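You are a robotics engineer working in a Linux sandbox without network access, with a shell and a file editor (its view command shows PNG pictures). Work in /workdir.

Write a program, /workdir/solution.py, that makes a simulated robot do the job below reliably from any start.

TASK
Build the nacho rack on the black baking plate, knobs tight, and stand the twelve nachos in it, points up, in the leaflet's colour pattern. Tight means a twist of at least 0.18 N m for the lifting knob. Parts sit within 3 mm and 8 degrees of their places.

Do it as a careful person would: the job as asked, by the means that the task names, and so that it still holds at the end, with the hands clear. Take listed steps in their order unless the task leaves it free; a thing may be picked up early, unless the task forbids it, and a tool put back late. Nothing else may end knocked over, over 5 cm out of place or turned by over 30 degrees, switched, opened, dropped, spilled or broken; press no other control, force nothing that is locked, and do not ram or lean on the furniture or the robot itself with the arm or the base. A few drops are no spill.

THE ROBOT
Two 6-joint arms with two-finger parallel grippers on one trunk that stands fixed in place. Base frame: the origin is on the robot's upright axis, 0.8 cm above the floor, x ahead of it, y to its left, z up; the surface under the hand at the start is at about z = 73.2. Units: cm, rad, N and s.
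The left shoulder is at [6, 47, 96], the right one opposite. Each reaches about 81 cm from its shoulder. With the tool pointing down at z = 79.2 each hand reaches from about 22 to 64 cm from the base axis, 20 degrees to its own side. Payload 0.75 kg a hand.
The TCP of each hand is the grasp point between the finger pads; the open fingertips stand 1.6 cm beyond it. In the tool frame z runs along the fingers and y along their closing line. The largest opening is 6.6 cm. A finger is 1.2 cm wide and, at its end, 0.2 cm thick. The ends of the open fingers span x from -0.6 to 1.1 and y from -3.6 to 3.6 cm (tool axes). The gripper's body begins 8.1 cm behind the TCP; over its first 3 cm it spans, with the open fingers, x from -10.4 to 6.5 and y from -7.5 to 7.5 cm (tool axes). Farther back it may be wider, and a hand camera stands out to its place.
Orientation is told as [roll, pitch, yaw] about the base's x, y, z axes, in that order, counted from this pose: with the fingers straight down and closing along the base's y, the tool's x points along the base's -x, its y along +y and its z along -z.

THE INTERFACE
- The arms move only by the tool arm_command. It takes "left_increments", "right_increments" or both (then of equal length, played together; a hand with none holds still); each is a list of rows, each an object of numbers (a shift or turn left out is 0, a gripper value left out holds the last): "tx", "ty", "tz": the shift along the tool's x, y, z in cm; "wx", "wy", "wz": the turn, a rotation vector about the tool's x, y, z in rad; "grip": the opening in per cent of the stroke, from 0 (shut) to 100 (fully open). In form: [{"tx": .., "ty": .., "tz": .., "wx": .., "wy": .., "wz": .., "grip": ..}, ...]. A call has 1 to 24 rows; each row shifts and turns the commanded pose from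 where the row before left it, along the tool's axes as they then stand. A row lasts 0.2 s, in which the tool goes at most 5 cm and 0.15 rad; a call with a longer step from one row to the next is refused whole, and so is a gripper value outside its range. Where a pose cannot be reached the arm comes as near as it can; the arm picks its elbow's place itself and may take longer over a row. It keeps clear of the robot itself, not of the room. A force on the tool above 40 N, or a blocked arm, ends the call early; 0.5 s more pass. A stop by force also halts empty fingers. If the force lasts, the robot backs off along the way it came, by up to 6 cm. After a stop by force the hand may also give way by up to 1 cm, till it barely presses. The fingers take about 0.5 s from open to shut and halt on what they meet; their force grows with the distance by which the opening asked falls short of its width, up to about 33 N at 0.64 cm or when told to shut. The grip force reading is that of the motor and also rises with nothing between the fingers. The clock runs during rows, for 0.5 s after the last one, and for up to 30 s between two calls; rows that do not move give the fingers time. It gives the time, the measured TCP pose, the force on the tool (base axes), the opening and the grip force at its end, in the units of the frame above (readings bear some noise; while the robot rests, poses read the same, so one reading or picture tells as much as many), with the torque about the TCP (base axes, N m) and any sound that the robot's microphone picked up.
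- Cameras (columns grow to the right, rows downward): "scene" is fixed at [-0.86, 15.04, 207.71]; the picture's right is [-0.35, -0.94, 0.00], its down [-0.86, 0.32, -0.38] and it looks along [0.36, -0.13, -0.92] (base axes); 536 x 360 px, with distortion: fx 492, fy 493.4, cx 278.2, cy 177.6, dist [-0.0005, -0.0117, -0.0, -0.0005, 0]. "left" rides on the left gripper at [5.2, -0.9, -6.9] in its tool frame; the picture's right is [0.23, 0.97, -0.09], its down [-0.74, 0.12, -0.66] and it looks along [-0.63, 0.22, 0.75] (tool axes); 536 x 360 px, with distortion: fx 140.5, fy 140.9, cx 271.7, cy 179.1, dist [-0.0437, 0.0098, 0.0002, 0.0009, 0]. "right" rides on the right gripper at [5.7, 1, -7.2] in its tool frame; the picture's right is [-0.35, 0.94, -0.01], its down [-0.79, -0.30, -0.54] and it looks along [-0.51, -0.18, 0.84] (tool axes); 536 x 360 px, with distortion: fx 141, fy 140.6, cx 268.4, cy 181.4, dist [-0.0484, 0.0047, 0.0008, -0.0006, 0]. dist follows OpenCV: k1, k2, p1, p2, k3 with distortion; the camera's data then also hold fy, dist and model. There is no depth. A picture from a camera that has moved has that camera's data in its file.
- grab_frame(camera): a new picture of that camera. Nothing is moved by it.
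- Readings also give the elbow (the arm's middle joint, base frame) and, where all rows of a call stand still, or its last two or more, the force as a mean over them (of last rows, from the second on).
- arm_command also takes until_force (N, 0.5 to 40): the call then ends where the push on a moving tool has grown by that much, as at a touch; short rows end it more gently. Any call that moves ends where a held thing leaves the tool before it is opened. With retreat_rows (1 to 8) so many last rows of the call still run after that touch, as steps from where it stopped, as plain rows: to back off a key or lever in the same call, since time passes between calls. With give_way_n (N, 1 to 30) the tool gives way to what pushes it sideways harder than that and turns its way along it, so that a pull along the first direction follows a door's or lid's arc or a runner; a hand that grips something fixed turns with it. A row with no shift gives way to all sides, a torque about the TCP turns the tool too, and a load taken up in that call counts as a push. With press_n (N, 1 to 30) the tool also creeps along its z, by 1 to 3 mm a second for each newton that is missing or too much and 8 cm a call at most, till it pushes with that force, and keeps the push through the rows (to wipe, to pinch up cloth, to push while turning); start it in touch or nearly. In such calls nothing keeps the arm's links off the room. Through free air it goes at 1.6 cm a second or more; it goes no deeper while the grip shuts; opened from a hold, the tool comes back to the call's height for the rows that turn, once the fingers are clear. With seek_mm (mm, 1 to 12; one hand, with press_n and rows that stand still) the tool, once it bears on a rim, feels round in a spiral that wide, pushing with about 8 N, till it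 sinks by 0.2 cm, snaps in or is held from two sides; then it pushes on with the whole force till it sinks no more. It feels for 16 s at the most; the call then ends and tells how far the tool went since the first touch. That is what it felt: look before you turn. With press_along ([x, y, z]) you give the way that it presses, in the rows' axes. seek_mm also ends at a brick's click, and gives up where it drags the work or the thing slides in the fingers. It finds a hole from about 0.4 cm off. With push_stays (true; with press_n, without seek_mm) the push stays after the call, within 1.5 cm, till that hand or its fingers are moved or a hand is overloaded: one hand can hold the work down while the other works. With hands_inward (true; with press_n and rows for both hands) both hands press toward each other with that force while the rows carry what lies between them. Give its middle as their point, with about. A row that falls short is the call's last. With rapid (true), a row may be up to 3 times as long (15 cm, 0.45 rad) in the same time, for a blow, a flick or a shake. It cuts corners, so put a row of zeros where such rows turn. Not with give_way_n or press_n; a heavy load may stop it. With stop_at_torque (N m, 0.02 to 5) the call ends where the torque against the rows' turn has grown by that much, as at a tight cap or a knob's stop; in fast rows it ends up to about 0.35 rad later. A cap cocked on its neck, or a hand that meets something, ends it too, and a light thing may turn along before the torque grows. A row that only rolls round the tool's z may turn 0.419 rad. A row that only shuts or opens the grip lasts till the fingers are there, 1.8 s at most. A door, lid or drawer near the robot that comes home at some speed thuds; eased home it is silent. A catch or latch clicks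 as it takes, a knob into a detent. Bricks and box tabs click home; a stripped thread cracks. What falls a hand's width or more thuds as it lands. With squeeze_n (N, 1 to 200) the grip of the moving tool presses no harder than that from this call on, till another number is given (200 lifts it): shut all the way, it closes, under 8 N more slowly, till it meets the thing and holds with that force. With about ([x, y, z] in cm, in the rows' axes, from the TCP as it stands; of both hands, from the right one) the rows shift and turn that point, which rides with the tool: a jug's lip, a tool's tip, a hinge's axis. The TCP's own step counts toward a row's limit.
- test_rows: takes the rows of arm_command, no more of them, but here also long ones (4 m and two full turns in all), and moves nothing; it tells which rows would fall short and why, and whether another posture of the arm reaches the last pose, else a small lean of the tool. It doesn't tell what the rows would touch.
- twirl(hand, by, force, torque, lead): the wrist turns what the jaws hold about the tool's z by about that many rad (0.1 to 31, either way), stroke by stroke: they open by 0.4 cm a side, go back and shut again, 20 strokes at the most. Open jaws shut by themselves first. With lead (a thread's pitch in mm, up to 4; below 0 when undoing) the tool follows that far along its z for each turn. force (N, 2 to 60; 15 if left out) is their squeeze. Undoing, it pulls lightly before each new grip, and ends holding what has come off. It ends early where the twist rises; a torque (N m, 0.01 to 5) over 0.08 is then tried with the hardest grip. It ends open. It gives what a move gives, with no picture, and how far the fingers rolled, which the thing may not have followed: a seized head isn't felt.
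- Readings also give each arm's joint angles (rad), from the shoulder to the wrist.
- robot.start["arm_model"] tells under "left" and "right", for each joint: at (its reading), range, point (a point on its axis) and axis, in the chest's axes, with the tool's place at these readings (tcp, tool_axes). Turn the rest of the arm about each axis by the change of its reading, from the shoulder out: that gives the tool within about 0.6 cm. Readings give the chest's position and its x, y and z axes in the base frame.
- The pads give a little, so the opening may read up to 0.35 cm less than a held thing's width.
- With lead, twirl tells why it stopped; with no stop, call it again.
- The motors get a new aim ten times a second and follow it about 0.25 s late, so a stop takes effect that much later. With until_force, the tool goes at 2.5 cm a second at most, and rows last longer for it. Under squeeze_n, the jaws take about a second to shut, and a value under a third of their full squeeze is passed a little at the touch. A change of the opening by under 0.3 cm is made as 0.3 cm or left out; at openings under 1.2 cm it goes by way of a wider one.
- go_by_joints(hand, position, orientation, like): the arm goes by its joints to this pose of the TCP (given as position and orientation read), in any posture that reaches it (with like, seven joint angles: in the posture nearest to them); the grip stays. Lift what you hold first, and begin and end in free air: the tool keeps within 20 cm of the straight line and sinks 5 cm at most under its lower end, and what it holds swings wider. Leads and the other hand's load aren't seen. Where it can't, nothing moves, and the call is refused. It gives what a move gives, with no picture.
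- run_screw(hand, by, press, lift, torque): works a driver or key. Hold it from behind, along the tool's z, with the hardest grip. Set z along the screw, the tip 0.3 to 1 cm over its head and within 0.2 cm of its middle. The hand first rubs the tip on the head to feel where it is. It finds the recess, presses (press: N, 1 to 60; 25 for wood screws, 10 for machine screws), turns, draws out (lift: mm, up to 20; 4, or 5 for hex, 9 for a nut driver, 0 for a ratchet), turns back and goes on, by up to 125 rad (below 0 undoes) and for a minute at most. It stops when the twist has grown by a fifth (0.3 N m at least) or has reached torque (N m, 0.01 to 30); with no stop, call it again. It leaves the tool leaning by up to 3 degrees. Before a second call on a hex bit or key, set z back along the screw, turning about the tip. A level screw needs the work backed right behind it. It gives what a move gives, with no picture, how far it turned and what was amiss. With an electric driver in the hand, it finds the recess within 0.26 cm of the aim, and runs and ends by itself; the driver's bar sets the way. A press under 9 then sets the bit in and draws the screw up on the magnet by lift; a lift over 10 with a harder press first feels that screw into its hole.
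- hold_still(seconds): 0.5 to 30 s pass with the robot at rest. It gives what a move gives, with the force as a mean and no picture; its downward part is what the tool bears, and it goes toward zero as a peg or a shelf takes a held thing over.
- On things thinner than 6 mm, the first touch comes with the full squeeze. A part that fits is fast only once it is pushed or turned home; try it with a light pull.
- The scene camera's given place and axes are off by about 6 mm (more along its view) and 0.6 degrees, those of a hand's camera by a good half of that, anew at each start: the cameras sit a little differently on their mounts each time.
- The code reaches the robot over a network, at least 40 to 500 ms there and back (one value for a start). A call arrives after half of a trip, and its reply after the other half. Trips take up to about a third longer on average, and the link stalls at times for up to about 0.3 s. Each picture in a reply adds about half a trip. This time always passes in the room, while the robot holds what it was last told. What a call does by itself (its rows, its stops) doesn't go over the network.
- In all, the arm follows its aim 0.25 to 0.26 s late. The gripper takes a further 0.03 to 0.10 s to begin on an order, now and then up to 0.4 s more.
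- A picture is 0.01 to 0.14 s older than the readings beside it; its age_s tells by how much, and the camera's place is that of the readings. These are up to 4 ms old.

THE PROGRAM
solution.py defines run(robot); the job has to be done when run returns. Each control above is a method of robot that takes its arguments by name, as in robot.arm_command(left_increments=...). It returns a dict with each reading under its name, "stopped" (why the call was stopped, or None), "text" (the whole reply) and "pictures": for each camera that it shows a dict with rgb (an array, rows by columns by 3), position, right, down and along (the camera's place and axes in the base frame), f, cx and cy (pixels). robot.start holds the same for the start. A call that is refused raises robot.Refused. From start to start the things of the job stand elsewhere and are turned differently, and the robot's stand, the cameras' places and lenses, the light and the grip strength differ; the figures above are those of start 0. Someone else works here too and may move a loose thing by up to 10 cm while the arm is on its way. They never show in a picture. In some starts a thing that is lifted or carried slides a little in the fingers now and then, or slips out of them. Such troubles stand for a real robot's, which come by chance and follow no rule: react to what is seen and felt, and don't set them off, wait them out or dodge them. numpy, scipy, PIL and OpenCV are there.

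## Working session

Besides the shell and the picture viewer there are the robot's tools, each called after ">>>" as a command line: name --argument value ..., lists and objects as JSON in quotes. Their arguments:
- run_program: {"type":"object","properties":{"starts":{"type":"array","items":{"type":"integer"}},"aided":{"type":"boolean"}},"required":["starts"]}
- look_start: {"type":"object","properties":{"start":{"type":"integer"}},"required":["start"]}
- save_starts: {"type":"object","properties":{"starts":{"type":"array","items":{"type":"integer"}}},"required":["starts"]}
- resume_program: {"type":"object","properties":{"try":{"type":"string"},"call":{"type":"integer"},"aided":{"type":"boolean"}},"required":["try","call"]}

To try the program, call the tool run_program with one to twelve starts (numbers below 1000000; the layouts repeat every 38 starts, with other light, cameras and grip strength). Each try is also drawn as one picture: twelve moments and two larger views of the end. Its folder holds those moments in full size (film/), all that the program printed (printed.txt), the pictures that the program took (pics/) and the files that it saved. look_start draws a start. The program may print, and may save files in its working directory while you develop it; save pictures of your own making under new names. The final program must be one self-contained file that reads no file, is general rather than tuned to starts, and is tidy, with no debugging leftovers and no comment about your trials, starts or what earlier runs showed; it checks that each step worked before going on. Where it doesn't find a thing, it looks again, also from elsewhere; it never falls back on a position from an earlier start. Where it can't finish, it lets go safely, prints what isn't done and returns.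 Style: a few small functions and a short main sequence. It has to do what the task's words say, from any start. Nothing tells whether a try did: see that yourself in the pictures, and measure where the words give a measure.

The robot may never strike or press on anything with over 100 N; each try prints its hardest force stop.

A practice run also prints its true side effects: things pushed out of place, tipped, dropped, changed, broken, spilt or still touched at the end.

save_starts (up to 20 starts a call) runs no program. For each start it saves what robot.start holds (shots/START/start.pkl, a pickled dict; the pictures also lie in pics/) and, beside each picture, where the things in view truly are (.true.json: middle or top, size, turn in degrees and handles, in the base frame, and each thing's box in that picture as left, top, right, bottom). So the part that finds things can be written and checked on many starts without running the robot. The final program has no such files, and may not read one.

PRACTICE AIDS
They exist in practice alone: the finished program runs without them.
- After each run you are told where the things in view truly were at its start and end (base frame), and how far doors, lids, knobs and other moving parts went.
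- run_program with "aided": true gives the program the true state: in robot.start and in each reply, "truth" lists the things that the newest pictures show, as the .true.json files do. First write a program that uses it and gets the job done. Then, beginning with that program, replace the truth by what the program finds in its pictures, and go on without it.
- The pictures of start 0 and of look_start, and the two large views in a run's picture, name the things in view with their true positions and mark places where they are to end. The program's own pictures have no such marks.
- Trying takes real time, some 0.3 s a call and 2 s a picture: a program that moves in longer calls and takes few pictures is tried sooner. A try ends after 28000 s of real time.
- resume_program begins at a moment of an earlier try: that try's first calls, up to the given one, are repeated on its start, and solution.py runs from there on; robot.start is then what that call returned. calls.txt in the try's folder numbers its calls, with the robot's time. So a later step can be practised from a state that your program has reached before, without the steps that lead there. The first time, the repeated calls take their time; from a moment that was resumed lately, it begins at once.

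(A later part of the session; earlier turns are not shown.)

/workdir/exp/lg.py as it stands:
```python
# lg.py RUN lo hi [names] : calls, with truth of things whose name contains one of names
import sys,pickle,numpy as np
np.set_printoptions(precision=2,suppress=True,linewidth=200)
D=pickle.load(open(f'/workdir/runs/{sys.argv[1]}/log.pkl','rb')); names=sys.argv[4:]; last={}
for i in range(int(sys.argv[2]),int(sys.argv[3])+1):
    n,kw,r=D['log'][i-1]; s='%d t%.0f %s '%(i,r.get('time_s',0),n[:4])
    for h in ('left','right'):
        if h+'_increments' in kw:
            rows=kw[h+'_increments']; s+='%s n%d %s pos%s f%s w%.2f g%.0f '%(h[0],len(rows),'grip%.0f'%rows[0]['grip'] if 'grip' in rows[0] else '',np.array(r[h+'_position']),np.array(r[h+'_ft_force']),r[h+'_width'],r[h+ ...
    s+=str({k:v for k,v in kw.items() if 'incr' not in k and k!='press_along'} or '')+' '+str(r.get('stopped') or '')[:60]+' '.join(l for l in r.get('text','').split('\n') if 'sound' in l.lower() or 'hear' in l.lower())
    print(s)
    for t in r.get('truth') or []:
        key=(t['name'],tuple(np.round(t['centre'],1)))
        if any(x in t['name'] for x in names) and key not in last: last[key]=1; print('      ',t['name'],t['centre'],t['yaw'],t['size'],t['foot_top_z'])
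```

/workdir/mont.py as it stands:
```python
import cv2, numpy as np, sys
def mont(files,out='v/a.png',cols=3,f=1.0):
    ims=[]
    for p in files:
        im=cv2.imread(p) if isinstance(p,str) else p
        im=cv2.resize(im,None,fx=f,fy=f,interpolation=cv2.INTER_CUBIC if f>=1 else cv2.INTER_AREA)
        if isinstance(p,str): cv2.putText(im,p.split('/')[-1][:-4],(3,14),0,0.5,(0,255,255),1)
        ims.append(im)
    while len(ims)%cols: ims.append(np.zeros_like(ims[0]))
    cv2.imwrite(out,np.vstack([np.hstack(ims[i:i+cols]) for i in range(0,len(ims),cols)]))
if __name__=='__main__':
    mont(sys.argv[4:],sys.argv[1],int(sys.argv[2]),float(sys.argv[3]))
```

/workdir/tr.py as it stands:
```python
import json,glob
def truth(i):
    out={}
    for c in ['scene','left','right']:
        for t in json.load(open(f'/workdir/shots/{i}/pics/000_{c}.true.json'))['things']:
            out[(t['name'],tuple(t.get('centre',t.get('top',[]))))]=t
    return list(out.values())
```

```bash
cd /workdir && cat src/m_task.py exp/x_main.py exp/x_pinch.py build.sh exp/tt.sh
```

```text
# ---------------------------------------------------------------- the job

ROUNDS = 15
# The leaflet's pattern, from the far row to the near one and from left to right.
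PATTERN = ((RED, GREEN, YELLOW), (YELLOW, RED, GREEN), (GREEN, RED, YELLOW), (YELLOW, GREEN, RED))


def nacho_places(world):
    return [(shape, Place(world.plate, shift(x, y, PLATE_TOP + RAIL_TOP - SLOT_DEPTH), SLOT_DEPTH))
            for y, row in zip(ROWS, PATTERN) for x, shape in zip(COLUMNS, row)]


def steps(world):
    """The leaflet's steps, each as pairs of a shape and its place."""
    plate, rails, bars = world.plate, PLATE_TOP + RAIL_TOP, PLATE_TOP + RAIL_TOP + BAR_TOP
    pins = (LONG_PIN_TOP, SHORT_PIN_TOP, SHORT_PIN_TOP, LONG_PIN_TOP)
    yield [(RAIL, Place(plate, shift(0, y, PLATE_TOP), top - PLATE_TOP)) for y, top in zip(ROWS, pins)]
    yield [(BAR, Place(plate, shift(x, 0, rails) @ turn(z=90 * DEG), STUD_TOP - rails)) for x in (-END, END)]
    yield [(KNOB, Place(plate, shift(x, 0, bars), STUD_TOP - bars)) for x in (-END, END)]
    for first in range(0, 12, 3):
        yield nacho_places(world)[first:first + 3]


def open_steps(world):
    """What each of the unfinished steps still wants."""
    wants = ([(shape, place) for shape, place in step if not place.sitter(shape)] for step in steps(world))
    return [wanted for wanted in wants if wanted]


def spare_parts(world):
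    settled = [place.sitter(shape) for step in steps(world) for shape, place in step]
    return [thing for thing in world.all(RAIL, BAR, KNOB, *NACHOS) if thing not in settled]


def easiest_way(world, things, wanted):
    """The best way to bring one of some things to a place that wants its shape; relays are the second choice."""
    for relayed in (False, True):
        jobs = [(thing, [place for shape, place in wanted if shape is thing.shape and not place.sitter(*NACHOS)])
                for thing in things]
        best = min((way_to(world, thing, places, relayed) for thing, places in jobs if places), key=cost_of, default=NO_WAY)
        if best.cost < RELAY_COST + 2:
            break
    return best


def urgent_way(world, wants):
    """The way for what is in a hand or lies astray on the plate: to its place if that is ready, or else aside."""
    spare, on_plate = spare_parts(world), swept(world.plate, world.plate.pose, 0)
    urgent = [thing for thing in spare if thing.held] or [thing for thing in spare if on_plate[cells_of(thing.points)].mean() > 0.1]
    ways = itertools.chain((easiest_way(world, urgent, wanted) for wanted in wants), (way_aside(world, thing) for thing in urgent))
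    return next((way for way in ways if way is not NO_WAY), NO_WAY)


def next_ways(world, wants):
    """The ways to go on, in order of preference. Loose nachos go before any board is slid."""
    yield urgent_way(world, wants)
    if not any(arm.load for arm in world.arms):
        yield easiest_way(world, [thing for thing in spare_parts(world) if thing.parent.shape is not BOARD], wants[0])
        if wants[0][0][0] in NACHOS:
            for board in world.all(BOARD):
                fetch_board(world, board)
            yield from (easiest_way(world, spare_parts(world), wanted) for wanted in wants)


def build(world):
    if not world.plate.found:
        raise Trouble("the plate is not to be seen")
    fetch_plate(world)
    for _ in range(60):
        wants = open_steps(world)
        if not wants:
            return
        shape = wants[0][0][0]
        way = next((way for way in next_ways(world, wants if shape in NACHOS else wants[:1]) if way is not NO_WAY), None)
        if not way:
            break
        carry(world, way)
    raise Trouble(f"no {shape.name} can be brought to its place")


def undone(world):
    """What is still to do, in words."""
    if not world.plate.found:
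        return ["the plate is not to be seen"]
    gaps = [f"a {shape.name} is not in its place" for wanted in open_steps(world) for shape, _ in wanted]
    return gaps + ["a board is not back in its place" for _ in strayed_boards(world)]


def tidy(world):
    for board in strayed_boards(world):
        slide_board(world, board, world.homes[board])


def attempt(world, *actions):
    """Does some actions in turn, and tells whether they all worked."""
    try:
        for action in actions:
            action(world)
    except (Trouble, world.robot.Refused) as trouble:
        trace("TROUBLE", trouble)
        print("Trouble:", trouble)
        return False
    return True


def empty_hands(world):
    for arm in world.arms:
        if arm.load:
            lay_aside(world, arm.load)


def run(robot):
    world = World(robot)
    for _ in range(ROUNDS):
        if attempt(world, back_off, clear_hands, survey):
            if not undone(world):
                print("The rack is built and loaded.")
                return
            attempt(world, build, tidy)
    attempt(world, back_off, empty_hands, tidy)
    attempt(world, back_off, make_way)
    print("Not done:", "; ".join(undone(world)) or "the last check")
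import pickle, time, traceback, zlib, sys
np.set_printoptions(precision=2,suppress=True,linewidth=200)
CAP=2600
class Cap(Exception): pass
def export(W):
    N=W.nodes
    return dict(scale=W.scale,cov=np.float64(W.covariance),maps=(getattr(W,'surface',None),W.hills),arms=[{k:getattr(a,k) for k in('mount','gain','command','reading','width')} for a in W.arms],homes={N.index(b):h for b,h in getattr(W,'homes',{}).items()},
      nodes=[(n.shape and n.shape.name,N.index(n.parent) if n.parent else None,n.local,n.span,n.fitted) for n in N])
STATES={}; _shoot=World.shoot
def shoot(W,arm):
    if isinstance(W.robot,Spy): STATES[len(W.robot.log)+1]=(sys._getframe(1+(sys._getframe(2).f_code.co_name=='look_closely')).f_code.co_name,zlib.compress(pickle.dumps(export(W)),1))
    return _shoot(W,arm)
World.shoot=shoot
class Spy:
    def __init__(s,r): s.r=r; s.start=r.start; s.Refused=r.Refused; s.log=[]; s.t=0; s.calls=0
    def __getattr__(s,name):
        def f(**kw):
            if s.t>CAP: raise Cap
            out=getattr(s.r,name)(**kw); s.t=out.get('time_s',s.t); rec=dict(out)
            if rec.get('pictures'): rec['pictures']={k:dict(p,rgb=cv2.imencode('.png',p['rgb'])[1]) for k,p in rec['pictures'].items()}
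            s.log.append((name,kw,rec))
            odd=[l for l in out.get('text','').split('\n') if 'sound' in l.lower() or 'out of reach' in l]
            if out.get('stopped') or odd: trace('!!',out.get('stopped'),odd)
            return out
        return f
LINES=[]; SPY=[None]
def fmt(a):
    if isinstance(a,(float,np.floating)): return '%.2f'%a
    if isinstance(a,(tuple,list)): return '('+' '.join(map(fmt,a))+')'
    if isinstance(a,np.ndarray) and a.shape==(6,): a=a*[1,1,1,1/DEG,1/DEG,1/DEG]
    if isinstance(a,np.ndarray): return '['+' '.join('%.2f'%x for x in a.ravel())+']'
    return str(a)
def trace(*a):
    s=SPY[0]; LINES.append('%d t%.0f '%((len(s.log),s.t) if s else (0,0))+' '.join(map(fmt,a)))
job=run
def run(robot):
    robot=SPY[0]=Spy(robot); t0=time.process_time()
    try: job(robot)
    except Exception as e: trace(traceback.format_exc()); print('EXC',repr(e)[:200])
    finally:
        print('calls',len(robot.log),'t %.0f cpu %.0f'%(robot.t,time.process_time()-t0))
        open('trace.txt','w').write('\n'.join(LINES)+'\n'); pickle.dump(dict(start=dict(robot.start),log=robot.log),open('log.pkl','wb')); pickle.dump(STATES,open('states.pkl','wb'))
SETS=[(7,0,4),(7,20,4),(4,0,4),(7,0,1),(7,10,4)]
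def job(robot):
    global bites
    W=World(robot); back_off(W); clear_hands(W); survey(W); k0=int(W.plate.pose[0,3]*100)%5
    shape=NACHOS[k0%3]; thing=nearest(W,shape); drop(W,thing,None,5.5,lean=25); xy=USED[0]; grip=Arm.grip; plain=bites; make_way(W); drive=World.drive
    for k in range(5):
        sq,pitch,speed=SETS[(k+k0)%5]
        def g(arm,width,**o):
            if o.get('squeeze_n')==7: o['squeeze_n']=sq
            grip(arm,width,**o)
        def slow(W,paths,**o):
            for a,p in paths.items():
                if a.load: paths[a]=[u@frame(step_of(inv(u)@v)*s) for u,v in zip([a.command]+p,p) for s in(1/3,2/3,1)]
            drive(W,paths,**o)
        World.drive=slow if speed==1 else drive
        Arm.grip=g; bites=lambda s,f:[b for b in plain(s,f) if not(s in NACHOS and f%2 and b[1][4]!=pitch)]; grasps.cache_clear()
        def trial(W):
            for a in W.arms: a.grip(6.6)
            thing.lose(); V=look_closely(W,np.r_[xy,W.level]); spot=next(stray_spots(W,V,(shape,)),None)
            if spot is None: raise Trouble('no spot')
            place_stray(W,V,(shape,),spot)
            if not thing.found: raise Trouble('not found')
            way=way_to(W,thing,free_slots(W),True)
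            if way is NO_WAY: raise Trouble('no way')
            arm=way.arm; take(arm,thing,way.grasp); w=[arm.width]; low=arm.tool.pose; low[:2,3]=xy
            try:
                arm.move(shift(z=HOVER)@arm.tool.pose,pace=1.0); w.append(arm.width); W.look(arm)
                pose=meeting(arm,thing,inv(thing.local))[1]
                for _ in range(2 if speed>1 else 1):
                    hop(arm,pose@inv(thing.local)); w.append(arm.width); W.look(arm)
                    hop(arm,shift(z=1.2)@low); w.append(arm.width); W.look(arm)
            finally: print('sq',sq,'pitch',pitch,speed,'tilt %.2f'%(low[2,1]),np.array(w)); trace('RESULT',sq,pitch,w)
            arm.grip(6.6); thing.lose()
        attempt(W,trial); attempt(W,back_off,make_way)
    World.drive=drive; Arm.grip=grip
    def load(W):
        t=nearest(W,NACHOS[(k0+1)%3]); _,arm,g=holds_of(W,t)[0]; take(arm,t,g); c=arm.command; P=t.pose
        for name,steps in(('down',[shift(z=-d) for d in(.5,1,1.5,2,2.5)]),('side',[shift(y=d) for d in(1,-1,2,-2)]),('bend',[turn(x=d*.14) for d in(.5,-.5,1,-1)])):
            for s in steps:
                q=P@s@inv(P)@c; W.drive({arm:arm.line(arm.angles(arm.command),arm.angles(q),.5)+[q]*2}); print(name,arm.force,arm.width,end='; ')
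            W.drive({arm:arm.line(arm.angles(arm.command),arm.angles(c),1)}); W.shoot(arm)
        arm.grip(2.2); t.lose()
    attempt(W,load); attempt(W,back_off,make_way)
#!/bin/bash
# usage: build.sh [extra file appended after the sources] ; OUT=file to write elsewhere
cd /workdir; cat src/[a-z]_*.py $@ > ${OUT:-solution.py}
python lint.py ${OUT:-solution.py} | grep -v "UNDEFINED trace"; true
#!/bin/bash
# tt.sh RUN lo hi [grep -v pattern]
awk -v a=$2 -v b=$3 '$1>=a && $1<=b' /workdir/runs/$1/trace.txt | grep -v "${4:-confirm\|  slot\|racked}" | sed 's/; the commanded pose.*//' | cut -c1-170
```

```bash
cd /workdir && for s in 13 15 16 18; do echo == $s; grep -n "FOUND\|TROUBLE\|STRAY\|RESULT\|SPOT" runs/023_start$s/trace.txt | cut -c1-150 | head -40; done; ls lay
```

```text
== 13
24:48 t78 FOUND (1 2 4 2 2 4 4 4) 0.99
38:78 t146 SPOT red nacho [48.90 -35.70 75.56] 0.78
44:78 t146 STRAY red nacho False
45:78 t146 TROUBLE not found
46:94 t182 SPOT red nacho [48.90 -35.70 75.55] 0.79
52:94 t182 STRAY red nacho ([48.23 -33.82 76.05] [-0.43 -0.34 0.84])
54:97 t187 TROUBLE the red nacho is not where it was
55:115 t228 SPOT red nacho [48.90 -35.70 75.55] 0.76
61:115 t228 STRAY red nacho ([48.87 -34.34 75.37] [-0.40 0.33 0.86])
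62:115 t228 TROUBLE no way
63:131 t265 SPOT red nacho [48.90 -35.40 75.55] 0.76
69:131 t265 STRAY red nacho ([49.26 -34.47 75.34] [-0.25 0.41 0.88])
70:131 t265 TROUBLE no way
71:147 t301 SPOT red nacho [37.80 0.30 74.35] 0.83
77:147 t301 STRAY red nacho ([37.40 0.27 74.08] [-0.00 -1.00 0.00])
92:176 t364 RESULT 7 10 (4.35 4.35 4.35 4.35 4.35 4.35)
== 15
24:48 t78 FOUND (1 2 4 2 2 4 4 4) 1.07
38:77 t138 SPOT green nacho [39.00 -13.50 74.63] 0.87
44:77 t138 STRAY green nacho ([38.55 -13.50 74.48] [-0.00 -1.00 0.00])
59:102 t182 RESULT 7 10 (4.52 4.44 4.44 4.44 4.44 4.44)
60:120 t218 SPOT green nacho [39.30 -14.10 74.64] 0.92
66:120 t218 STRAY green nacho ([38.94 -13.99 74.49] [-0.01 -1.00 -0.00])
82:146 t266 RESULT 7 0 (4.55 4.52 4.52 4.52 4.52 4.52)
83:164 t301 SPOT green nacho [39.60 -13.20 74.63] 0.95
89:164 t301 STRAY green nacho ([39.17 -13.00 74.50] [0.00 -1.00 0.00])
104:189 t344 RESULT 7 20 (4.49 4.47 4.47 4.47 4.47 4.47)
105:207 t379 SPOT green nacho [39.30 -13.50 74.63] 0.91
111:207 t379 STRAY green nacho ([39.86 -14.19 74.54] [0.00 1.00 -0.00])
126:232 t427 RESULT 4 0 (4.58 4.55 4.55 4.55 4.55 4.55)
127:250 t462 SPOT green nacho [39.60 -13.50 74.63] 0.92
133:250 t462 STRAY green nacho ([40.53 -13.06 74.49] [-0.01 -1.00 0.00])
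148:275 t520 RESULT 7 0 (4.58 4.47 4.47 4.47)
== 16
24:48 t75 FOUND (1 2 4 2 2 4 4 4) 1.03
37:78 t146 SPOT yellow nacho [44.40 0.90 74.65] 0.79
43:78 t146 STRAY yellow nacho ([44.14 1.08 74.33] [0.00 -1.00 0.00])
44:78 t146 TROUBLE no way
45:95 t187 SPOT yellow nacho [44.40 0.90 74.67] 0.82
51:95 t187 STRAY yellow nacho ([44.17 1.12 74.37] [0.01 -1.00 -0.00])
52:95 t187 TROUBLE no way
53:112 t228 SPOT yellow nacho [44.40 0.60 74.67] 0.80
59:112 t228 STRAY yellow nacho ([44.14 1.04 74.35] [-0.01 -1.00 0.00])
74:129 t258 RESULT 7 10 (4.49 4.49)
75:129 t258 TROUBLE stopped in row 9 (right hand): the held thing left the tool; the commanded pose is now the measured one
76:147 t302 SPOT yellow nacho [41.10 0.60 74.66] 0.64
82:147 t302 STRAY yellow nacho ([41.32 0.69 74.27] [0.00 -1.00 -0.00])
98:169 t348 RESULT 7 0 (4.49 4.49 4.49 4.49)
99:169 t348 TROUBLE stopped in row 14 (right hand): the held thing left the tool; the commanded pose is now the measured one
100:187 t391 SPOT yellow nacho [32.70 -0.60 74.63] 0.89
106:187 t391 STRAY yellow nacho ([32.93 0.93 75.11] [0.46 -0.84 -0.28])
107:187 t391 TROUBLE no way
122:206 t414 TROUBLE stopped in row 2 (left hand): the force on the tool passed its limit at 40 N (the readings are from after the stop); the commande
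== 18
24:48 t70 FOUND (1 2 4 2 2 4 4 4) 1.01
38:77 t124 SPOT red nacho [25.20 -4.20 74.67] 0.84
44:77 t124 STRAY red nacho ([25.39 -5.11 74.50] [-0.01 1.00 -0.00])
59:102 t170 RESULT 7 0 (4.45 4.45 4.45 4.45 4.45 4.45)
60:120 t202 SPOT red nacho [27.90 -5.10 74.74] 0.90
66:120 t202 STRAY red nacho ([27.61 -5.93 74.52] [0.00 1.00 0.00])
81:135 t231 TROUBLE the red nacho is not in the left hand
82:152 t263 SPOT red nacho [24.60 -6.00 74.74] 0.87
88:152 t263 STRAY red nacho ([23.64 -6.58 74.60] [-0.01 1.00 -0.00])
103:181 t316 RESULT 4 0 (4.45 4.45 4.45 4.45 4.45 4.45)
104:199 t349 SPOT red nacho [27.60 -6.00 74.74] 0.91
110:199 t349 STRAY red nacho ([28.04 -5.93 74.52] [0.00 -1.00 -0.00])
125:224 t407 RESULT 7 0 (4.45 4.41 4.41 4.41)
126:242 t440 SPOT red nacho [28.20 -5.10 74.74] 0.89
132:242 t440 STRAY red nacho ([29.23 -5.24 74.53] [-0.00 1.00 -0.00])
148:268 t482 RESULT 7 10 (4.41 4.41 4.41 4.41 4.41 4.41)
0.pkl
1.pkl
10.pkl
14.pkl
17.pkl
2.pkl
21.pkl
22.pkl
25.pkl
27.pkl
29.pkl
3.pkl
32.pkl
35.pkl
4.pkl
5.pkl
6.pkl
8.pkl
9.pkl
```

```bash
cd /workdir && cat exp/mock.py exp/at.py exp/rp.py exp/x_drop.py; ls runs/023_start13
```

```text
# ideal kinematic robot (with backlash) for exercising the motion code offline; pictures are blank
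import sys; sys.path[:0]=['/workdir/exp']; ARGS=sys.argv[1:]; sys.argv=sys.argv[:1]
exec(open('/workdir/exp/dry.py').read().split('OUT=[]')[0])
from scipy.spatial.transform import Rotation as Ro
from scipy.spatial import cKDTree
class Mock:
    class Refused(Exception): pass
    def __init__(s,W):
        s.W=W; s.start=W.robot.start; s.cmd={a:a.reading for a in W.arms}; s.q={a:a.angles(a.reading) for a in W.arms}; s.w={a:6.6 for a in W.arms}; s.t=0; s.notes=set()
    def grab_frame(s,camera):
        a=s.W.arms[camera=='right']; P=a.pose_of(s.q[a])@a.mount; p=s.start['pictures'][camera]; s.t+=.5
        return dict(pictures={camera:dict(p,rgb=p['rgb']*0,position=P[:3,3],right=P[:3,0],down=P[:3,1],along=P[:3,2])})
    def note(s,*a):
        k=(a[0],sys._getframe(5).f_code.co_name,sys._getframe(6).f_code.co_name)
        if k not in s.notes: s.notes.add(k); print('   NOTE',k[1:],*a)
    def arm_command(s,**kw):
        r=dict(stopped=None); n=max(len(kw.get(a.name+'_increments',[])) for a in s.W.arms); s.t+=.9+.2*n; assert 0<n<=24
        for k in range(n):
            for a in s.W.arms:
                for row in kw.get(a.name+'_increments',[])[k:k+1]:
                    st=np.array([row.get(x,0) for x in('tx','ty','tz','wx','wy','wz')],float)
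                    if np.linalg.norm(st[:3])>5 or np.linalg.norm(st[3:])>(.419 if 'wx' not in row else .15): raise s.Refused('long row %s'%st)
                    s.cmd[a]=s.cmd[a]@S.frame(st); q=a.angles(s.cmd[a])
                    if abs(q-s.q[a]).max()>.6 or abs(q[3::2]).max()>3.05 or q[4]>2.19 or q[4]<.15: s.note('joint',a.name,s.q[a],q)
                    q=q+S.SAG; s.q[a]=np.clip(s.q[a],q-S.BACKLASH,q+S.BACKLASH)
                    if 'grip' in row:
                        line=S.apply(a.tool.pose,S.grid((0,.15,.3,.7),np.arange(-3.3,3.3,.03),(.3,.9,1.05,1.2,1.35,1.5)))
                        w=[np.ptp((S.apply(np.linalg.inv(a.tool.pose),line[m]))[:,1]) for t in s.W.things for m in [t.distance(line)<0] if m.any()]
                        s.w[a]=max([row['grip']*.066]+[min(x,1.8 if 1.9<x<2.2 else 9) for x in w])
            P=[a.pose_of(s.q[a]) for a in s.W.arms]
            if np.linalg.norm((P[0]-P[1])[:3,3])<30:
                H=[S.apply(p,S.hand_points(round(s.w[a],1))) for p,a in zip(P,s.W.arms)]; d=cKDTree(H[0]).query(H[1],distance_upper_bound=1)[0].min()
                if d<.4: s.note('hands',d,P[0][:3,3],P[1][:3,3])
        for a in s.W.arms:
            P=a.pose_of(s.q[a]); h=a.name
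            r.update({h+'_position':P[:3,3],h+'_orientation':Ro.from_matrix(P[:3,:3]*(-1,1,-1)).as_euler('xyz'),h+'_ft_force':[0,0,0],h+'_moment':[0,0,.4],h+'_width':s.w[a],h+'_gripper_force':0})
        if 'stop_at_torque' in kw: r['stopped']='torque'
        return r
def mock(n):
    W=load(n); W.robot=Mock(W); return W
S.check_present=lambda *a:None
if __name__=='__main__':
    for n in map(int,ARGS):
        W=mock(n); t0=time.time(); ok=S.attempt(W,S.back_off,S.clear_hands,S.build,S.tidy,S.back_off,S.clear_hands); print(n,ok,'sim %.0f cpu %.0f'%(W.robot.t,time.time()-t0),flush=True)
# helpers: world of the current sol.py at a stored state of a run
import sys; sys.path[:0]=['/workdir/exp','/workdir']
import pickle,zlib,functools,numpy as np,cv2
import replay as R; from rp import dec
S=R.S; exec(open('/workdir/exp/x_state.py').read(),S.__dict__); ST0=pickle.load(open('/workdir/shots/0/start.pkl','rb'))
@functools.lru_cache(1)
def data(run): return pickle.load(open(f'/workdir/runs/{run}/log.pkl','rb'))['log'],pickle.load(open(f'/workdir/runs/{run}/states.pkl','rb'))
def state(run,i): return pickle.loads(zlib.decompress(data(run)[1][i][1]))
def world(run,i): return S.restore(S.World(R.R0(ST0)),state(run,i))
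def view(W,run,i):
    n,kw,r=data(run)[0][i-1]; arm=W.arms[kw['camera']=='right']; return S.View(arm,dec(r)['pictures'][arm.name])
def surveys(run):
    L,T=data(run); out=[]
    for i in sorted(T):
        if T[i][0]=='look_round':
            if out and i-out[-1][-1]<=3 and len(out[-1])<(28 if run<"023" else 32): out[-1].append(i)
            else: out.append([i])
    return out
def survey_views(run,idx,W=None):
    W=W or world(run,idx[0]); L=data(run)[0]; V=[]
    for i in idx:
        r=next(r for n,k,r in L[i-1::-1] if n!='grab_frame')
        for a in W.arms: a.read(r)
        V.append(view(W,run,i))
    return W,V
# deterministic replay of a logged run with the solution that made it (or SOL=file); overlays at given log indices (1-based as in trace)
import sys,os,pickle,importlib.util,numpy as np,cv2,time
sys.path[:0]=['/workdir','/workdir/exp']
from ov import draw,drawm
from mont import mont
class End(BaseException): pass
def dec(r):
    r=dict(r)
    if r.get('pictures'): r['pictures']={k:dict(p,rgb=cv2.imdecode(p['rgb'],1)) for k,p in r['pictures'].items()}
    return r
def load(run,sol=None):
    sp=importlib.util.spec_from_file_location('S',sol or os.environ.get('SOL') or f'runs/{run}/solution.py'); S=importlib.util.module_from_spec(sp); sp.loader.exec_module(S)
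    return S,pickle.load(open(f'runs/{run}/log.pkl','rb'))
class Robot:
    class Refused(Exception): pass
    def __init__(s,D,end): s.start=D['start']; s.L=D['log']; s.log=[]; s.end=min(end,len(s.L)); s.t=0
    def __getattr__(s,name):
        def f(**kw):
            i=len(s.log)
            if i>=s.end: raise End
            if s.L[i][0]!=name or kw.get('camera')!=s.L[i][1].get('camera'): print('diverged at',i,name,s.L[i][0]); raise End
            s.log.append(0); s.t=s.L[i][2].get('time_s',s.t); return dec(s.L[i][2])
        return f
def replay(S,D,end,hook):
    R=S.SPY[0]=Robot(D,end); look=S.World.look
    def lk(W,arm,*a,**k):
        v=look(W,arm,*a,**k); hook(len(R.log),W,v); return v
    S.World.look=lk
    try: S.job(R)
    except End: pass
    except S.Trouble as e: print('Trouble',e)
if __name__=='__main__':
    run=sys.argv[1]; idx=list(map(int,sys.argv[2:])); S,D=load(run); ims=[]; f=float(os.environ.get('F',1.5))
    idx=[next((j+1 for j in range(i-1,len(D['log'])) if D['log'][j][0]=='grab_frame'),0) for i in idx]
    def lab(im,i): cv2.putText(im,str(i),(3,18),0,.6,(0,255,255),2); ims.append(im)
    def hook(i,W,v):
        if i in idx: lab(drawm(S,v,f),i)
    if os.environ.get('RAW'):
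        for i in idx: lab(cv2.resize(list(dec(D['log'][i-1][2])['pictures'].values())[0]['rgb'][...,::-1],None,fx=f,fy=f,interpolation=cv2.INTER_CUBIC),i)
    else: replay(S,D,max(idx),hook)
    if os.environ.get('CROP','1')=='1': ims=[im[:int(250*f),int(90*f):int(440*f)] for im in ims]
    mont(ims,'v/a.png',int(os.environ.get('C',3)))
def drop(W,thing,xy,height,lean=0,pitch=0):
    holds=holds_of(W,thing)
    if not holds: return
    _,arm,g=holds[0]; make_way(W,arm); take(arm,thing,g); arm.move(shift(z=5)@arm.tool.pose,pace=1.5)
    if xy is None: xy=next(s.pose[:2,3] for s in free_spots(W,thing) if all(norm(s.pose[:2,3]-u)>14 for u in USED))
    USED.append(xy); H=relief(W); P=[shift(*xy,W.level+height)@scaled(arm.tool.pose,0)@turn(x=s*lean*DEG)@turn(y=s*pitch*DEG) for s in(1,-1)]
    p=min(P,key=lambda p:min(strain(arm,p,H,6.6),50)+norm(arm.wrist(p))/10)
    hop(arm,arm.reachable(p)); arm.grip(6.6); thing.lose(); trace('DROP',thing.shape.name,p[:3,3]); arm.move(shift(z=5)@arm.tool.pose)
USED=[]
def nearest(W,shape): return min(W.all(shape),key=lambda t:min(norm(t.middle-(32,25*s,75)) for s in(1,-1)))
def job(robot):
    W=World(robot); back_off(W); clear_hands(W); survey(W)
    def go(*a,**k):
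        if not attempt(W,lambda W:drop(W,*a,**k)): attempt(W,back_off)
    go(nearest(W,GREEN),None,12,lean=15)
    y=nearest(W,YELLOW); go(y,y.parent.pose[:2,3] if y.parent.shape else None,12,lean=10)
    go(nearest(W,RED),W.plate.pose[:2,3]-(3,0),11,lean=10)
    go(nearest(W,KNOB),None,7,pitch=45)
    go(nearest(W,RAIL),None,8,lean=50)
    attempt(W,back_off,clear_hands,survey)
    for thing in W.things:
        if thing.shape in NACHOS and thing.parent is W.table:
            def fix(W):
                for _ in range(3):
                    if not thing.fitted:
                        way=way_to(W,thing,free_slots(W),True)
                        if way is NO_WAY: raise Trouble('no way '+thing.shape.name)
                        carry(W,way)
            if not attempt(W,fix): attempt(W,back_off,empty_hands,clear_hands)
        elif not thing.upright:
            def fix(W):
                for _ in range(3):
                    if not thing.upright or thing.held:
                        way=way_aside(W,thing) if thing.held else way_to(W,thing,list(itertools.islice(free_spots(W,thing),4)),True)
                        if way is NO_WAY: raise Trouble('no way '+thing.shape.name)
                        carry(W,way)
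            if not attempt(W,fix): attempt(W,back_off,empty_hands,clear_hands)
calls.txt
film
film.png
log.pkl
pics
printed.txt
solution.py
states.pkl
trace.txt
```

```bash
cd /workdir && RAW=1 CROP=0 F=1 C=3 python exp/rp.py 023_start13 68 70 72 74 76 97 && cp v/a.png v/b.png; RAW=1 CROP=0 F=1 C=3 python exp/rp.py 023_start16 68 72 124 127 178 182; sed -n 25,45p runs/023_start13/trace.txt | cut -c1-160; python exp/lg.py 023_start13 66 70 red | cut -c1-250
```

```text
51 t92   see red nacho None
51 t92   see board (44 0.49 0.97 1.56)
51 t92 close 4.29 0.36 [-0.35 0.10 0.00 -0.00 0.50 -0.10] [1.10 0.00 2.60]
52 t94 close 2.75 0.06 [-0.04 -0.04 0.00 -0.92 -0.16 -0.19] [1.60 0.30 2.40]
54 t95   see red nacho None
54 t95   see board (37 0.41 1.00 1.63)
54 t95 close 1.15 0.13 [0.11 -0.06 0.00 -1.08 -0.69 0.14] [0.90 0.10 2.20]
55 t96 close 0.83 0.12 [0.11 -0.02 0.00 -1.02 -0.80 0.14] [1.30 -0.10 2.00]
56 t98 close 0.27 0.14 [0.13 -0.05 0.00 -0.98 -0.66 0.10] [1.50 0.70 1.40]
57 t98 close 0.18 0.16 [0.14 -0.07 0.00 -0.87 -0.66 0.15] [0.00 0.30 2.30]
58 t100 close 0.09 0.09 [0.08 0.01 0.00 -0.54 -0.53 -0.19] [0.00 0.70 1.50]
59 t101 grip 0.13 [-0.05 0.00 0.08 0.00 -0.41 0.00]
62 t108 DROP red nacho [38.00 0.00 79.46]
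78 t146 SPOT red nacho [48.90 -35.70 75.56] 0.78
78 t146   confirm red nacho [48.23 -34.66 75.35] [-0.19 -0.59 0.78] 0.40 29.16
78 t146   confirm red nacho [48.78 -35.59 76.34] [-0.42 0.87 -0.24] 0.41 46.47
78 t146   confirm red nacho [49.19 -34.98 75.47] [0.13 0.25 -0.96] 0.42 66.77
78 t146   confirm red nacho [49.00 -34.21 76.39] [0.32 -0.91 0.26] 0.00 0.00
78 t146   confirm red nacho [49.00 -34.21 76.39] [0.32 -0.91 0.26] 0.00 0.00
78 t146 STRAY red nacho False
78 t146 TROUBLE not found
66 t115 arm_ r n1 grip100 pos[ 34.4  -35.48  96.19] f[0.6 1.  2.7] w6.59 g0  
67 t119 arm_ l n14  pos[35.96  0.88 83.95] f[-0.1 -1.5  1.3] w6.59 g0  
68 t0 grab {'camera': 'left'} 
69 t122 arm_ l n12  pos[39.33  2.69 84.04] f[-0.5  0.1  1.7] w6.59 g0  
70 t0 grab {'camera': 'left'} 
```

View /workdir/v/b.png

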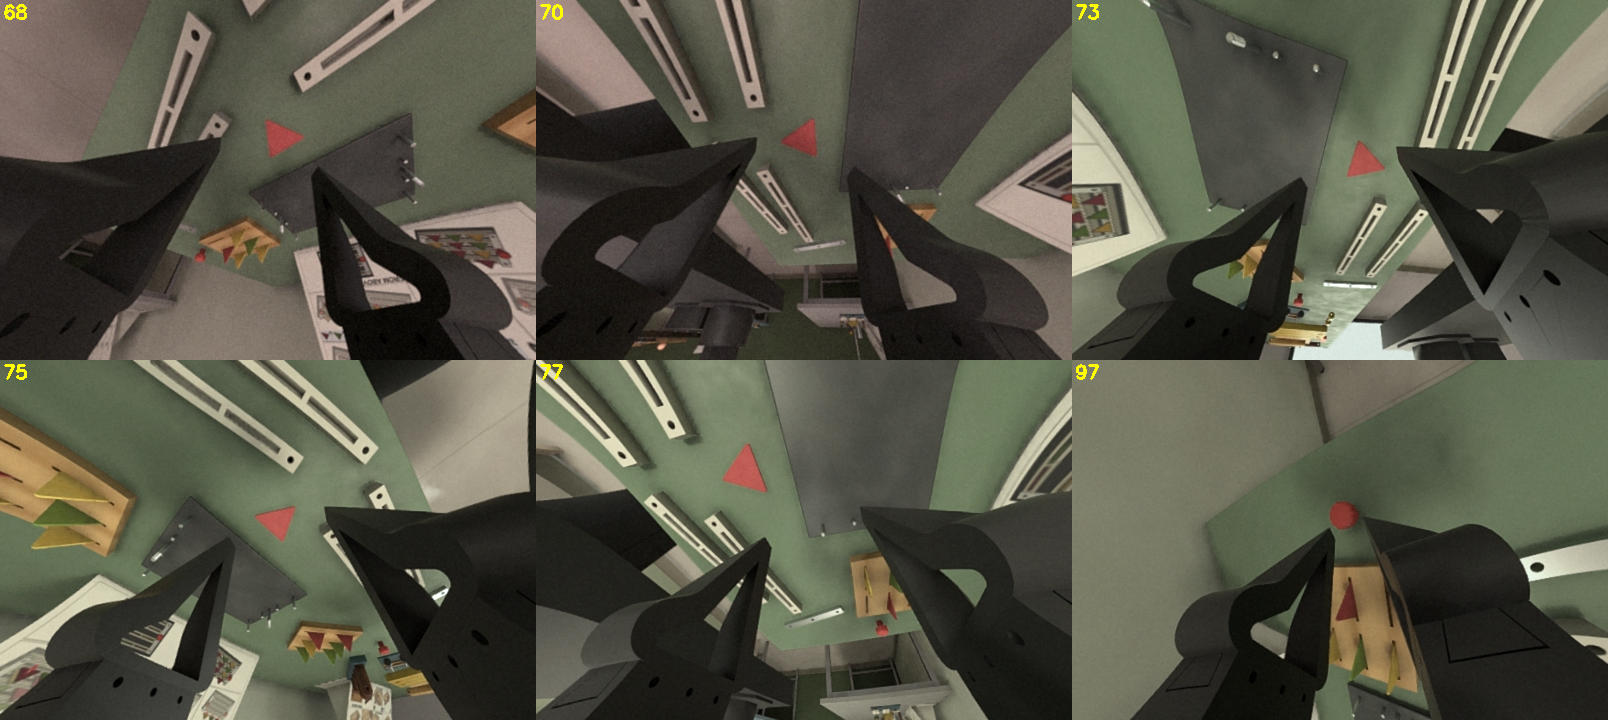

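View /workdir/v/a.png

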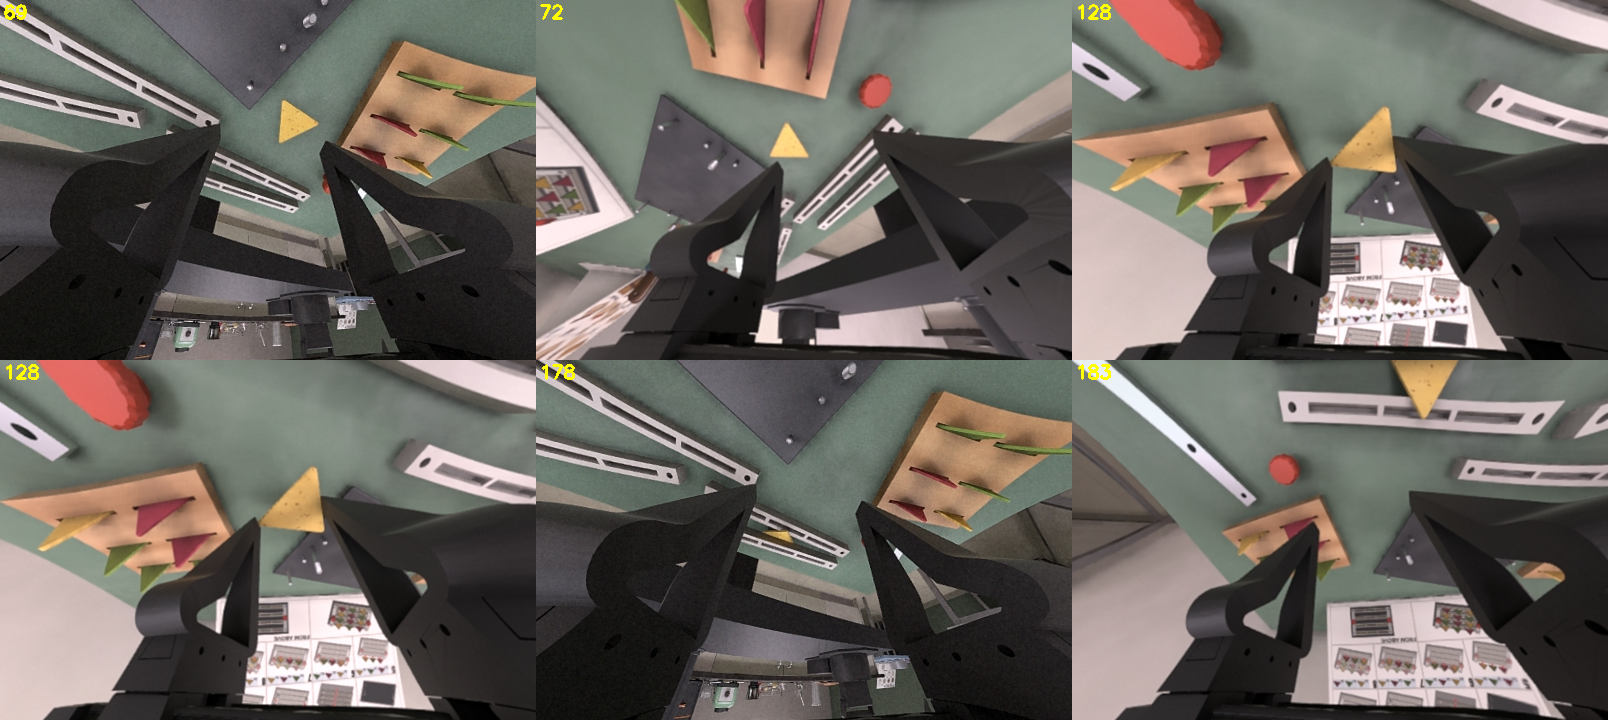

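```bash
cd /workdir && cp -r src src_ctx7 && OUT=sol.py ./build.sh && (python exp/replay.py runs/023_start13 runs/023_start15 runs/023_start16 2>&1 | tail -8 & python exp/replay.py runs/023_start18 runs/022_start7 runs/022_start11 2>&1 | tail -8; wait)
```

```text
13 12s [1, 2, 4, 2, 2, 4, 4, 4] [] [-0.42 -0.07 -0.05 -0.19] max 0.07 loose []
15 11s [1, 2, 4, 2, 2, 4, 4, 4] [] [-0.32  0.59 -0.03  0.58] max 0.14 loose []
16 12s [1, 2, 4, 2, 2, 4, 4, 4] [] [0.18 0.11 0.03 0.25] max 0.11 loose []
18 12s [1, 2, 4, 2, 2, 4, 4, 4] [] [-0.79  0.66 -0.23  0.76] max 0.14 loose []
7 15s [1, 2, 4, 2, 2, 3, 4, 4] [] [-0.17 -0.34 -0.01 -0.41] max 0.15 loose [15]
11 31s [1, 2, 3, 2, 2, 4, 3, 4] [] [-0.3   0.34  0.05  0.18] max 1.64 loose [0]
```

```bash
cd /workdir && (timeout 550 python exp/mock.py 0 5 10 14 > /tmp/m1.txt 2>&1 & timeout 550 python exp/mock.py 7 11 21 32 > /tmp/m2.txt 2>&1; wait); cut -c1-200 /tmp/m1.txt /tmp/m2.txt
```

```text
0 True sim 824 cpu 18
5 True sim 887 cpu 25
10 True sim 939 cpu 20
14 True sim 951 cpu 19
7 True sim 889 cpu 20
11 True sim 882 cpu 20
Trouble: no rail can be brought to its place
21 False sim 172 cpu 12
32 True sim 847 cpu 22
```

```bash
cd /workdir && cat exp/dry.py tr.py; python - <<'E'
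import sys; sys.path[:0]=['/workdir']
from tr import truth
import numpy as np
for i in range(38):
    T=truth(i)
    try: items=T.items()
    except: items=[(t['name'],t) for t in T]
    if i==21:
        for k,t in items: print(k,t)
E
```

```text
# dry run of the planner on stored layouts
import sys; sys.path[:0]=['/workdir/exp']
from replay import *
SHN={s.name:s for s in S.COLOURS}
def load(n):
    L=pickle.load(open(f'lay/{n}.pkl','rb')); W=S.World(R0(pickle.load(open('shots/0/start.pkl','rb')))); W.scale=L['scale']; W.table.local[2,3]=L['table']; W.surface,W.hills=[m if m.shape==S.CELLS.shape[:2] else np.pad(m,((0,0),(7,S.CELLS.shape[1]-7-m.shape[1])),'edge') for m in(L['surface'],L['hills'])]; W.open=W.surface
    for name,pose,par in L['things']:
        p=min(W.all(S.BOARD),key=lambda b:np.linalg.norm(b.middle-pose[:3,3])) if par else W.table
        x=W.lost(SHN[name])[0]; x.fit(p,np.linalg.inv(p.pose)@pose); x.fitted=bool(par)
    return W
OUT=[]
def carry(W,way):
    c,thing,arm,g,pl=way; thing.put(pl.parent,pl.seat,np.zeros(6)); thing.fitted=pl.depth>0
    OUT.append('%s%s%d%s'%(thing.shape.name[:2] if thing.shape not in S.NACHOS else thing.shape.name[0],arm.name[0].upper(),round(-np.degrees(np.arcsin(g[2,0]))),'/%d>t'%np.degrees(np.arcsin(g[2,1])) if abs(g[2,1])>.01 else '' if pl.parent.shape is S.PLATE else '>b' if pl.parent.shape else '>t'))
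class Done(Exception): pass
def stop(*a,**k): raise Done
def wrap(f):
    def g(W,thing,goal):
        try: f(W,thing,goal)
        except Done: pass
        OUT.append('%s(%.0f,%.0f,%.0f)'%(thing.shape.name.upper(),*(goal-thing.pose)[:2,3],np.degrees(S.yaw_of(goal@np.linalg.inv(thing.pose))))); thing.put(W.table,np.linalg.inv(W.table.pose)@goal,np.zeros(6)); IM[-1].append(topview(W,1))
    return g
S.carry=carry; S.Arm.grip=stop; S.make_way=lambda *a:None; S.draw_plate=wrap(S.draw_plate); S.slide_board=wrap(S.slide_board); S.trace=lambda *a:None; IM=[]
for n in map(int,sys.argv[1:]):
    W=load(n); OUT.clear(); t0=time.time(); IM.append([topview(W,1,str(n))])
    try: S.build(W); S.tidy(W)
    except S.Trouble as e: OUT.append('TROUBLE '+str(e))
    IM[-1].append(topview(W,1)); print(n,'%.0fs'%(time.time()-t0),len(OUT),' '.join(OUT),flush=True)
mont([im for r in IM for im in (r[0],r[1],r[max(len(r)-2,2) if len(r)>2 else 1])],'v/a.png',6,.7)
import json,glob
def truth(i):
    out={}
    for c in ['scene','left','right']:
        for t in json.load(open(f'/workdir/shots/{i}/pics/000_{c}.true.json'))['things']:
            out[(t['name'],tuple(t.get('centre',t.get('top',[]))))]=t
    return list(out.values())
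baking plate {'name': 'baking plate', 'centre': [36.3, -2.8, 75.7], 'size': [22.5, 15.2, 4.2], 'yaw': -91.0, 'tilt': 0, 'foot_top_z': [73.6, 77.8], 'box': [315, -54, 493, 85]}
slotted rail {'name': 'slotted rail', 'centre': [18.8, 10.5, 74.4], 'size': [21.1, 1.8, 1.6], 'yaw': -87.0, 'tilt': 0, 'foot_top_z': [73.6, 75.2]}
slotted rail {'name': 'slotted rail', 'centre': [20.3, -15.6, 74.4], 'size': [21.1, 1.8, 1.6], 'yaw': -86.0, 'tilt': 0, 'foot_top_z': [73.6, 75.2]}
slotted rail {'name': 'slotted rail', 'centre': [24.1, 8.3, 74.4], 'size': [21.1, 1.8, 1.6], 'yaw': -90.0, 'tilt': 0, 'foot_top_z': [73.6, 75.2]}
slotted rail {'name': 'slotted rail', 'centre': [25.7, -18.1, 74.4], 'size': [21.1, 1.8, 1.6], 'yaw': -90.0, 'tilt': 0, 'foot_top_z': [73.6, 75.2], 'box': [215, -31, 287, 1]}
clamp bar {'name': 'clamp bar', 'centre': [24.7, 33.5, 74.0], 'size': [1.8, 13.3, 0.8], 'yaw': -102.0, 'tilt': 0, 'foot_top_z': [73.6, 74.4]}
clamp bar {'name': 'clamp bar', 'centre': [31.7, -23.6, 74.0], 'size': [1.8, 13.3, 0.8], 'yaw': -157.0, 'tilt': 0, 'foot_top_z': [73.6, 74.4], 'box': [232, -15, 297, 65]}
spinach nacho {'name': 'spinach nacho', 'centre': [45.1, 16.1, 76.2], 'size': [5.0, 4.3, 0.2], 'yaw': 101.0, 'tilt': 90, 'foot_top_z': [74.1, 78.4], 'box': [478, 10, 539, 39]}
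spinach nacho {'name': 'spinach nacho', 'centre': [36.1, 21.5, 76.2], 'size': [5.0, 4.3, 0.2], 'yaw': -79.0, 'tilt': 90, 'foot_top_z': [74.1, 78.4]}
spinach nacho {'name': 'spinach nacho', 'centre': [41.3, 15.3, 76.2], 'size': [5.0, 4.3, 0.2], 'yaw': 101.0, 'tilt': 90, 'foot_top_z': [74.1, 78.4], 'box': [487, -30, 562, 9]}
spinach nacho {'name': 'spinach nacho', 'centre': [38.9, -28.3, 76.2], 'size': [5.0, 4.3, 0.2], 'yaw': 103.0, 'tilt': 90, 'foot_top_z': [74.1, 78.4], 'box': [241, 77, 262, 92]}
beetroot nacho {'name': 'beetroot nacho', 'centre': [39.9, 22.2, 76.2], 'size': [5.0, 4.3, 0.2], 'yaw': 101.0, 'tilt': 90, 'foot_top_z': [74.1, 78.4], 'box': [568, -121, 705, -44]}
beetroot nacho {'name': 'beetroot nacho', 'centre': [42.7, -27.5, 76.2], 'size': [5.0, 4.3, 0.2], 'yaw': 103.0, 'tilt': 90, 'foot_top_z': [74.1, 78.4], 'box': [252, 96, 272, 110]}
beetroot nacho {'name': 'beetroot nacho', 'centre': [45.0, -19.8, 76.2], 'size': [5.0, 4.3, 0.2], 'yaw': -78.0, 'tilt': 90, 'foot_top_z': [74.1, 78.4], 'box': [290, 95, 311, 109]}
beetroot nacho {'name': 'beetroot nacho', 'centre': [46.5, -26.6, 76.2], 'size': [5.0, 4.3, 0.2], 'yaw': 102.0, 'tilt': 90, 'foot_top_z': [74.1, 78.4], 'box': [261, 113, 281, 126]}
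corn nacho {'name': 'corn nacho', 'centre': [37.4, -21.4, 76.2], 'size': [5.0, 4.3, 0.2], 'yaw': -78.0, 'tilt': 90, 'foot_top_z': [74.1, 78.4], 'box': [272, 54, 296, 71]}
```

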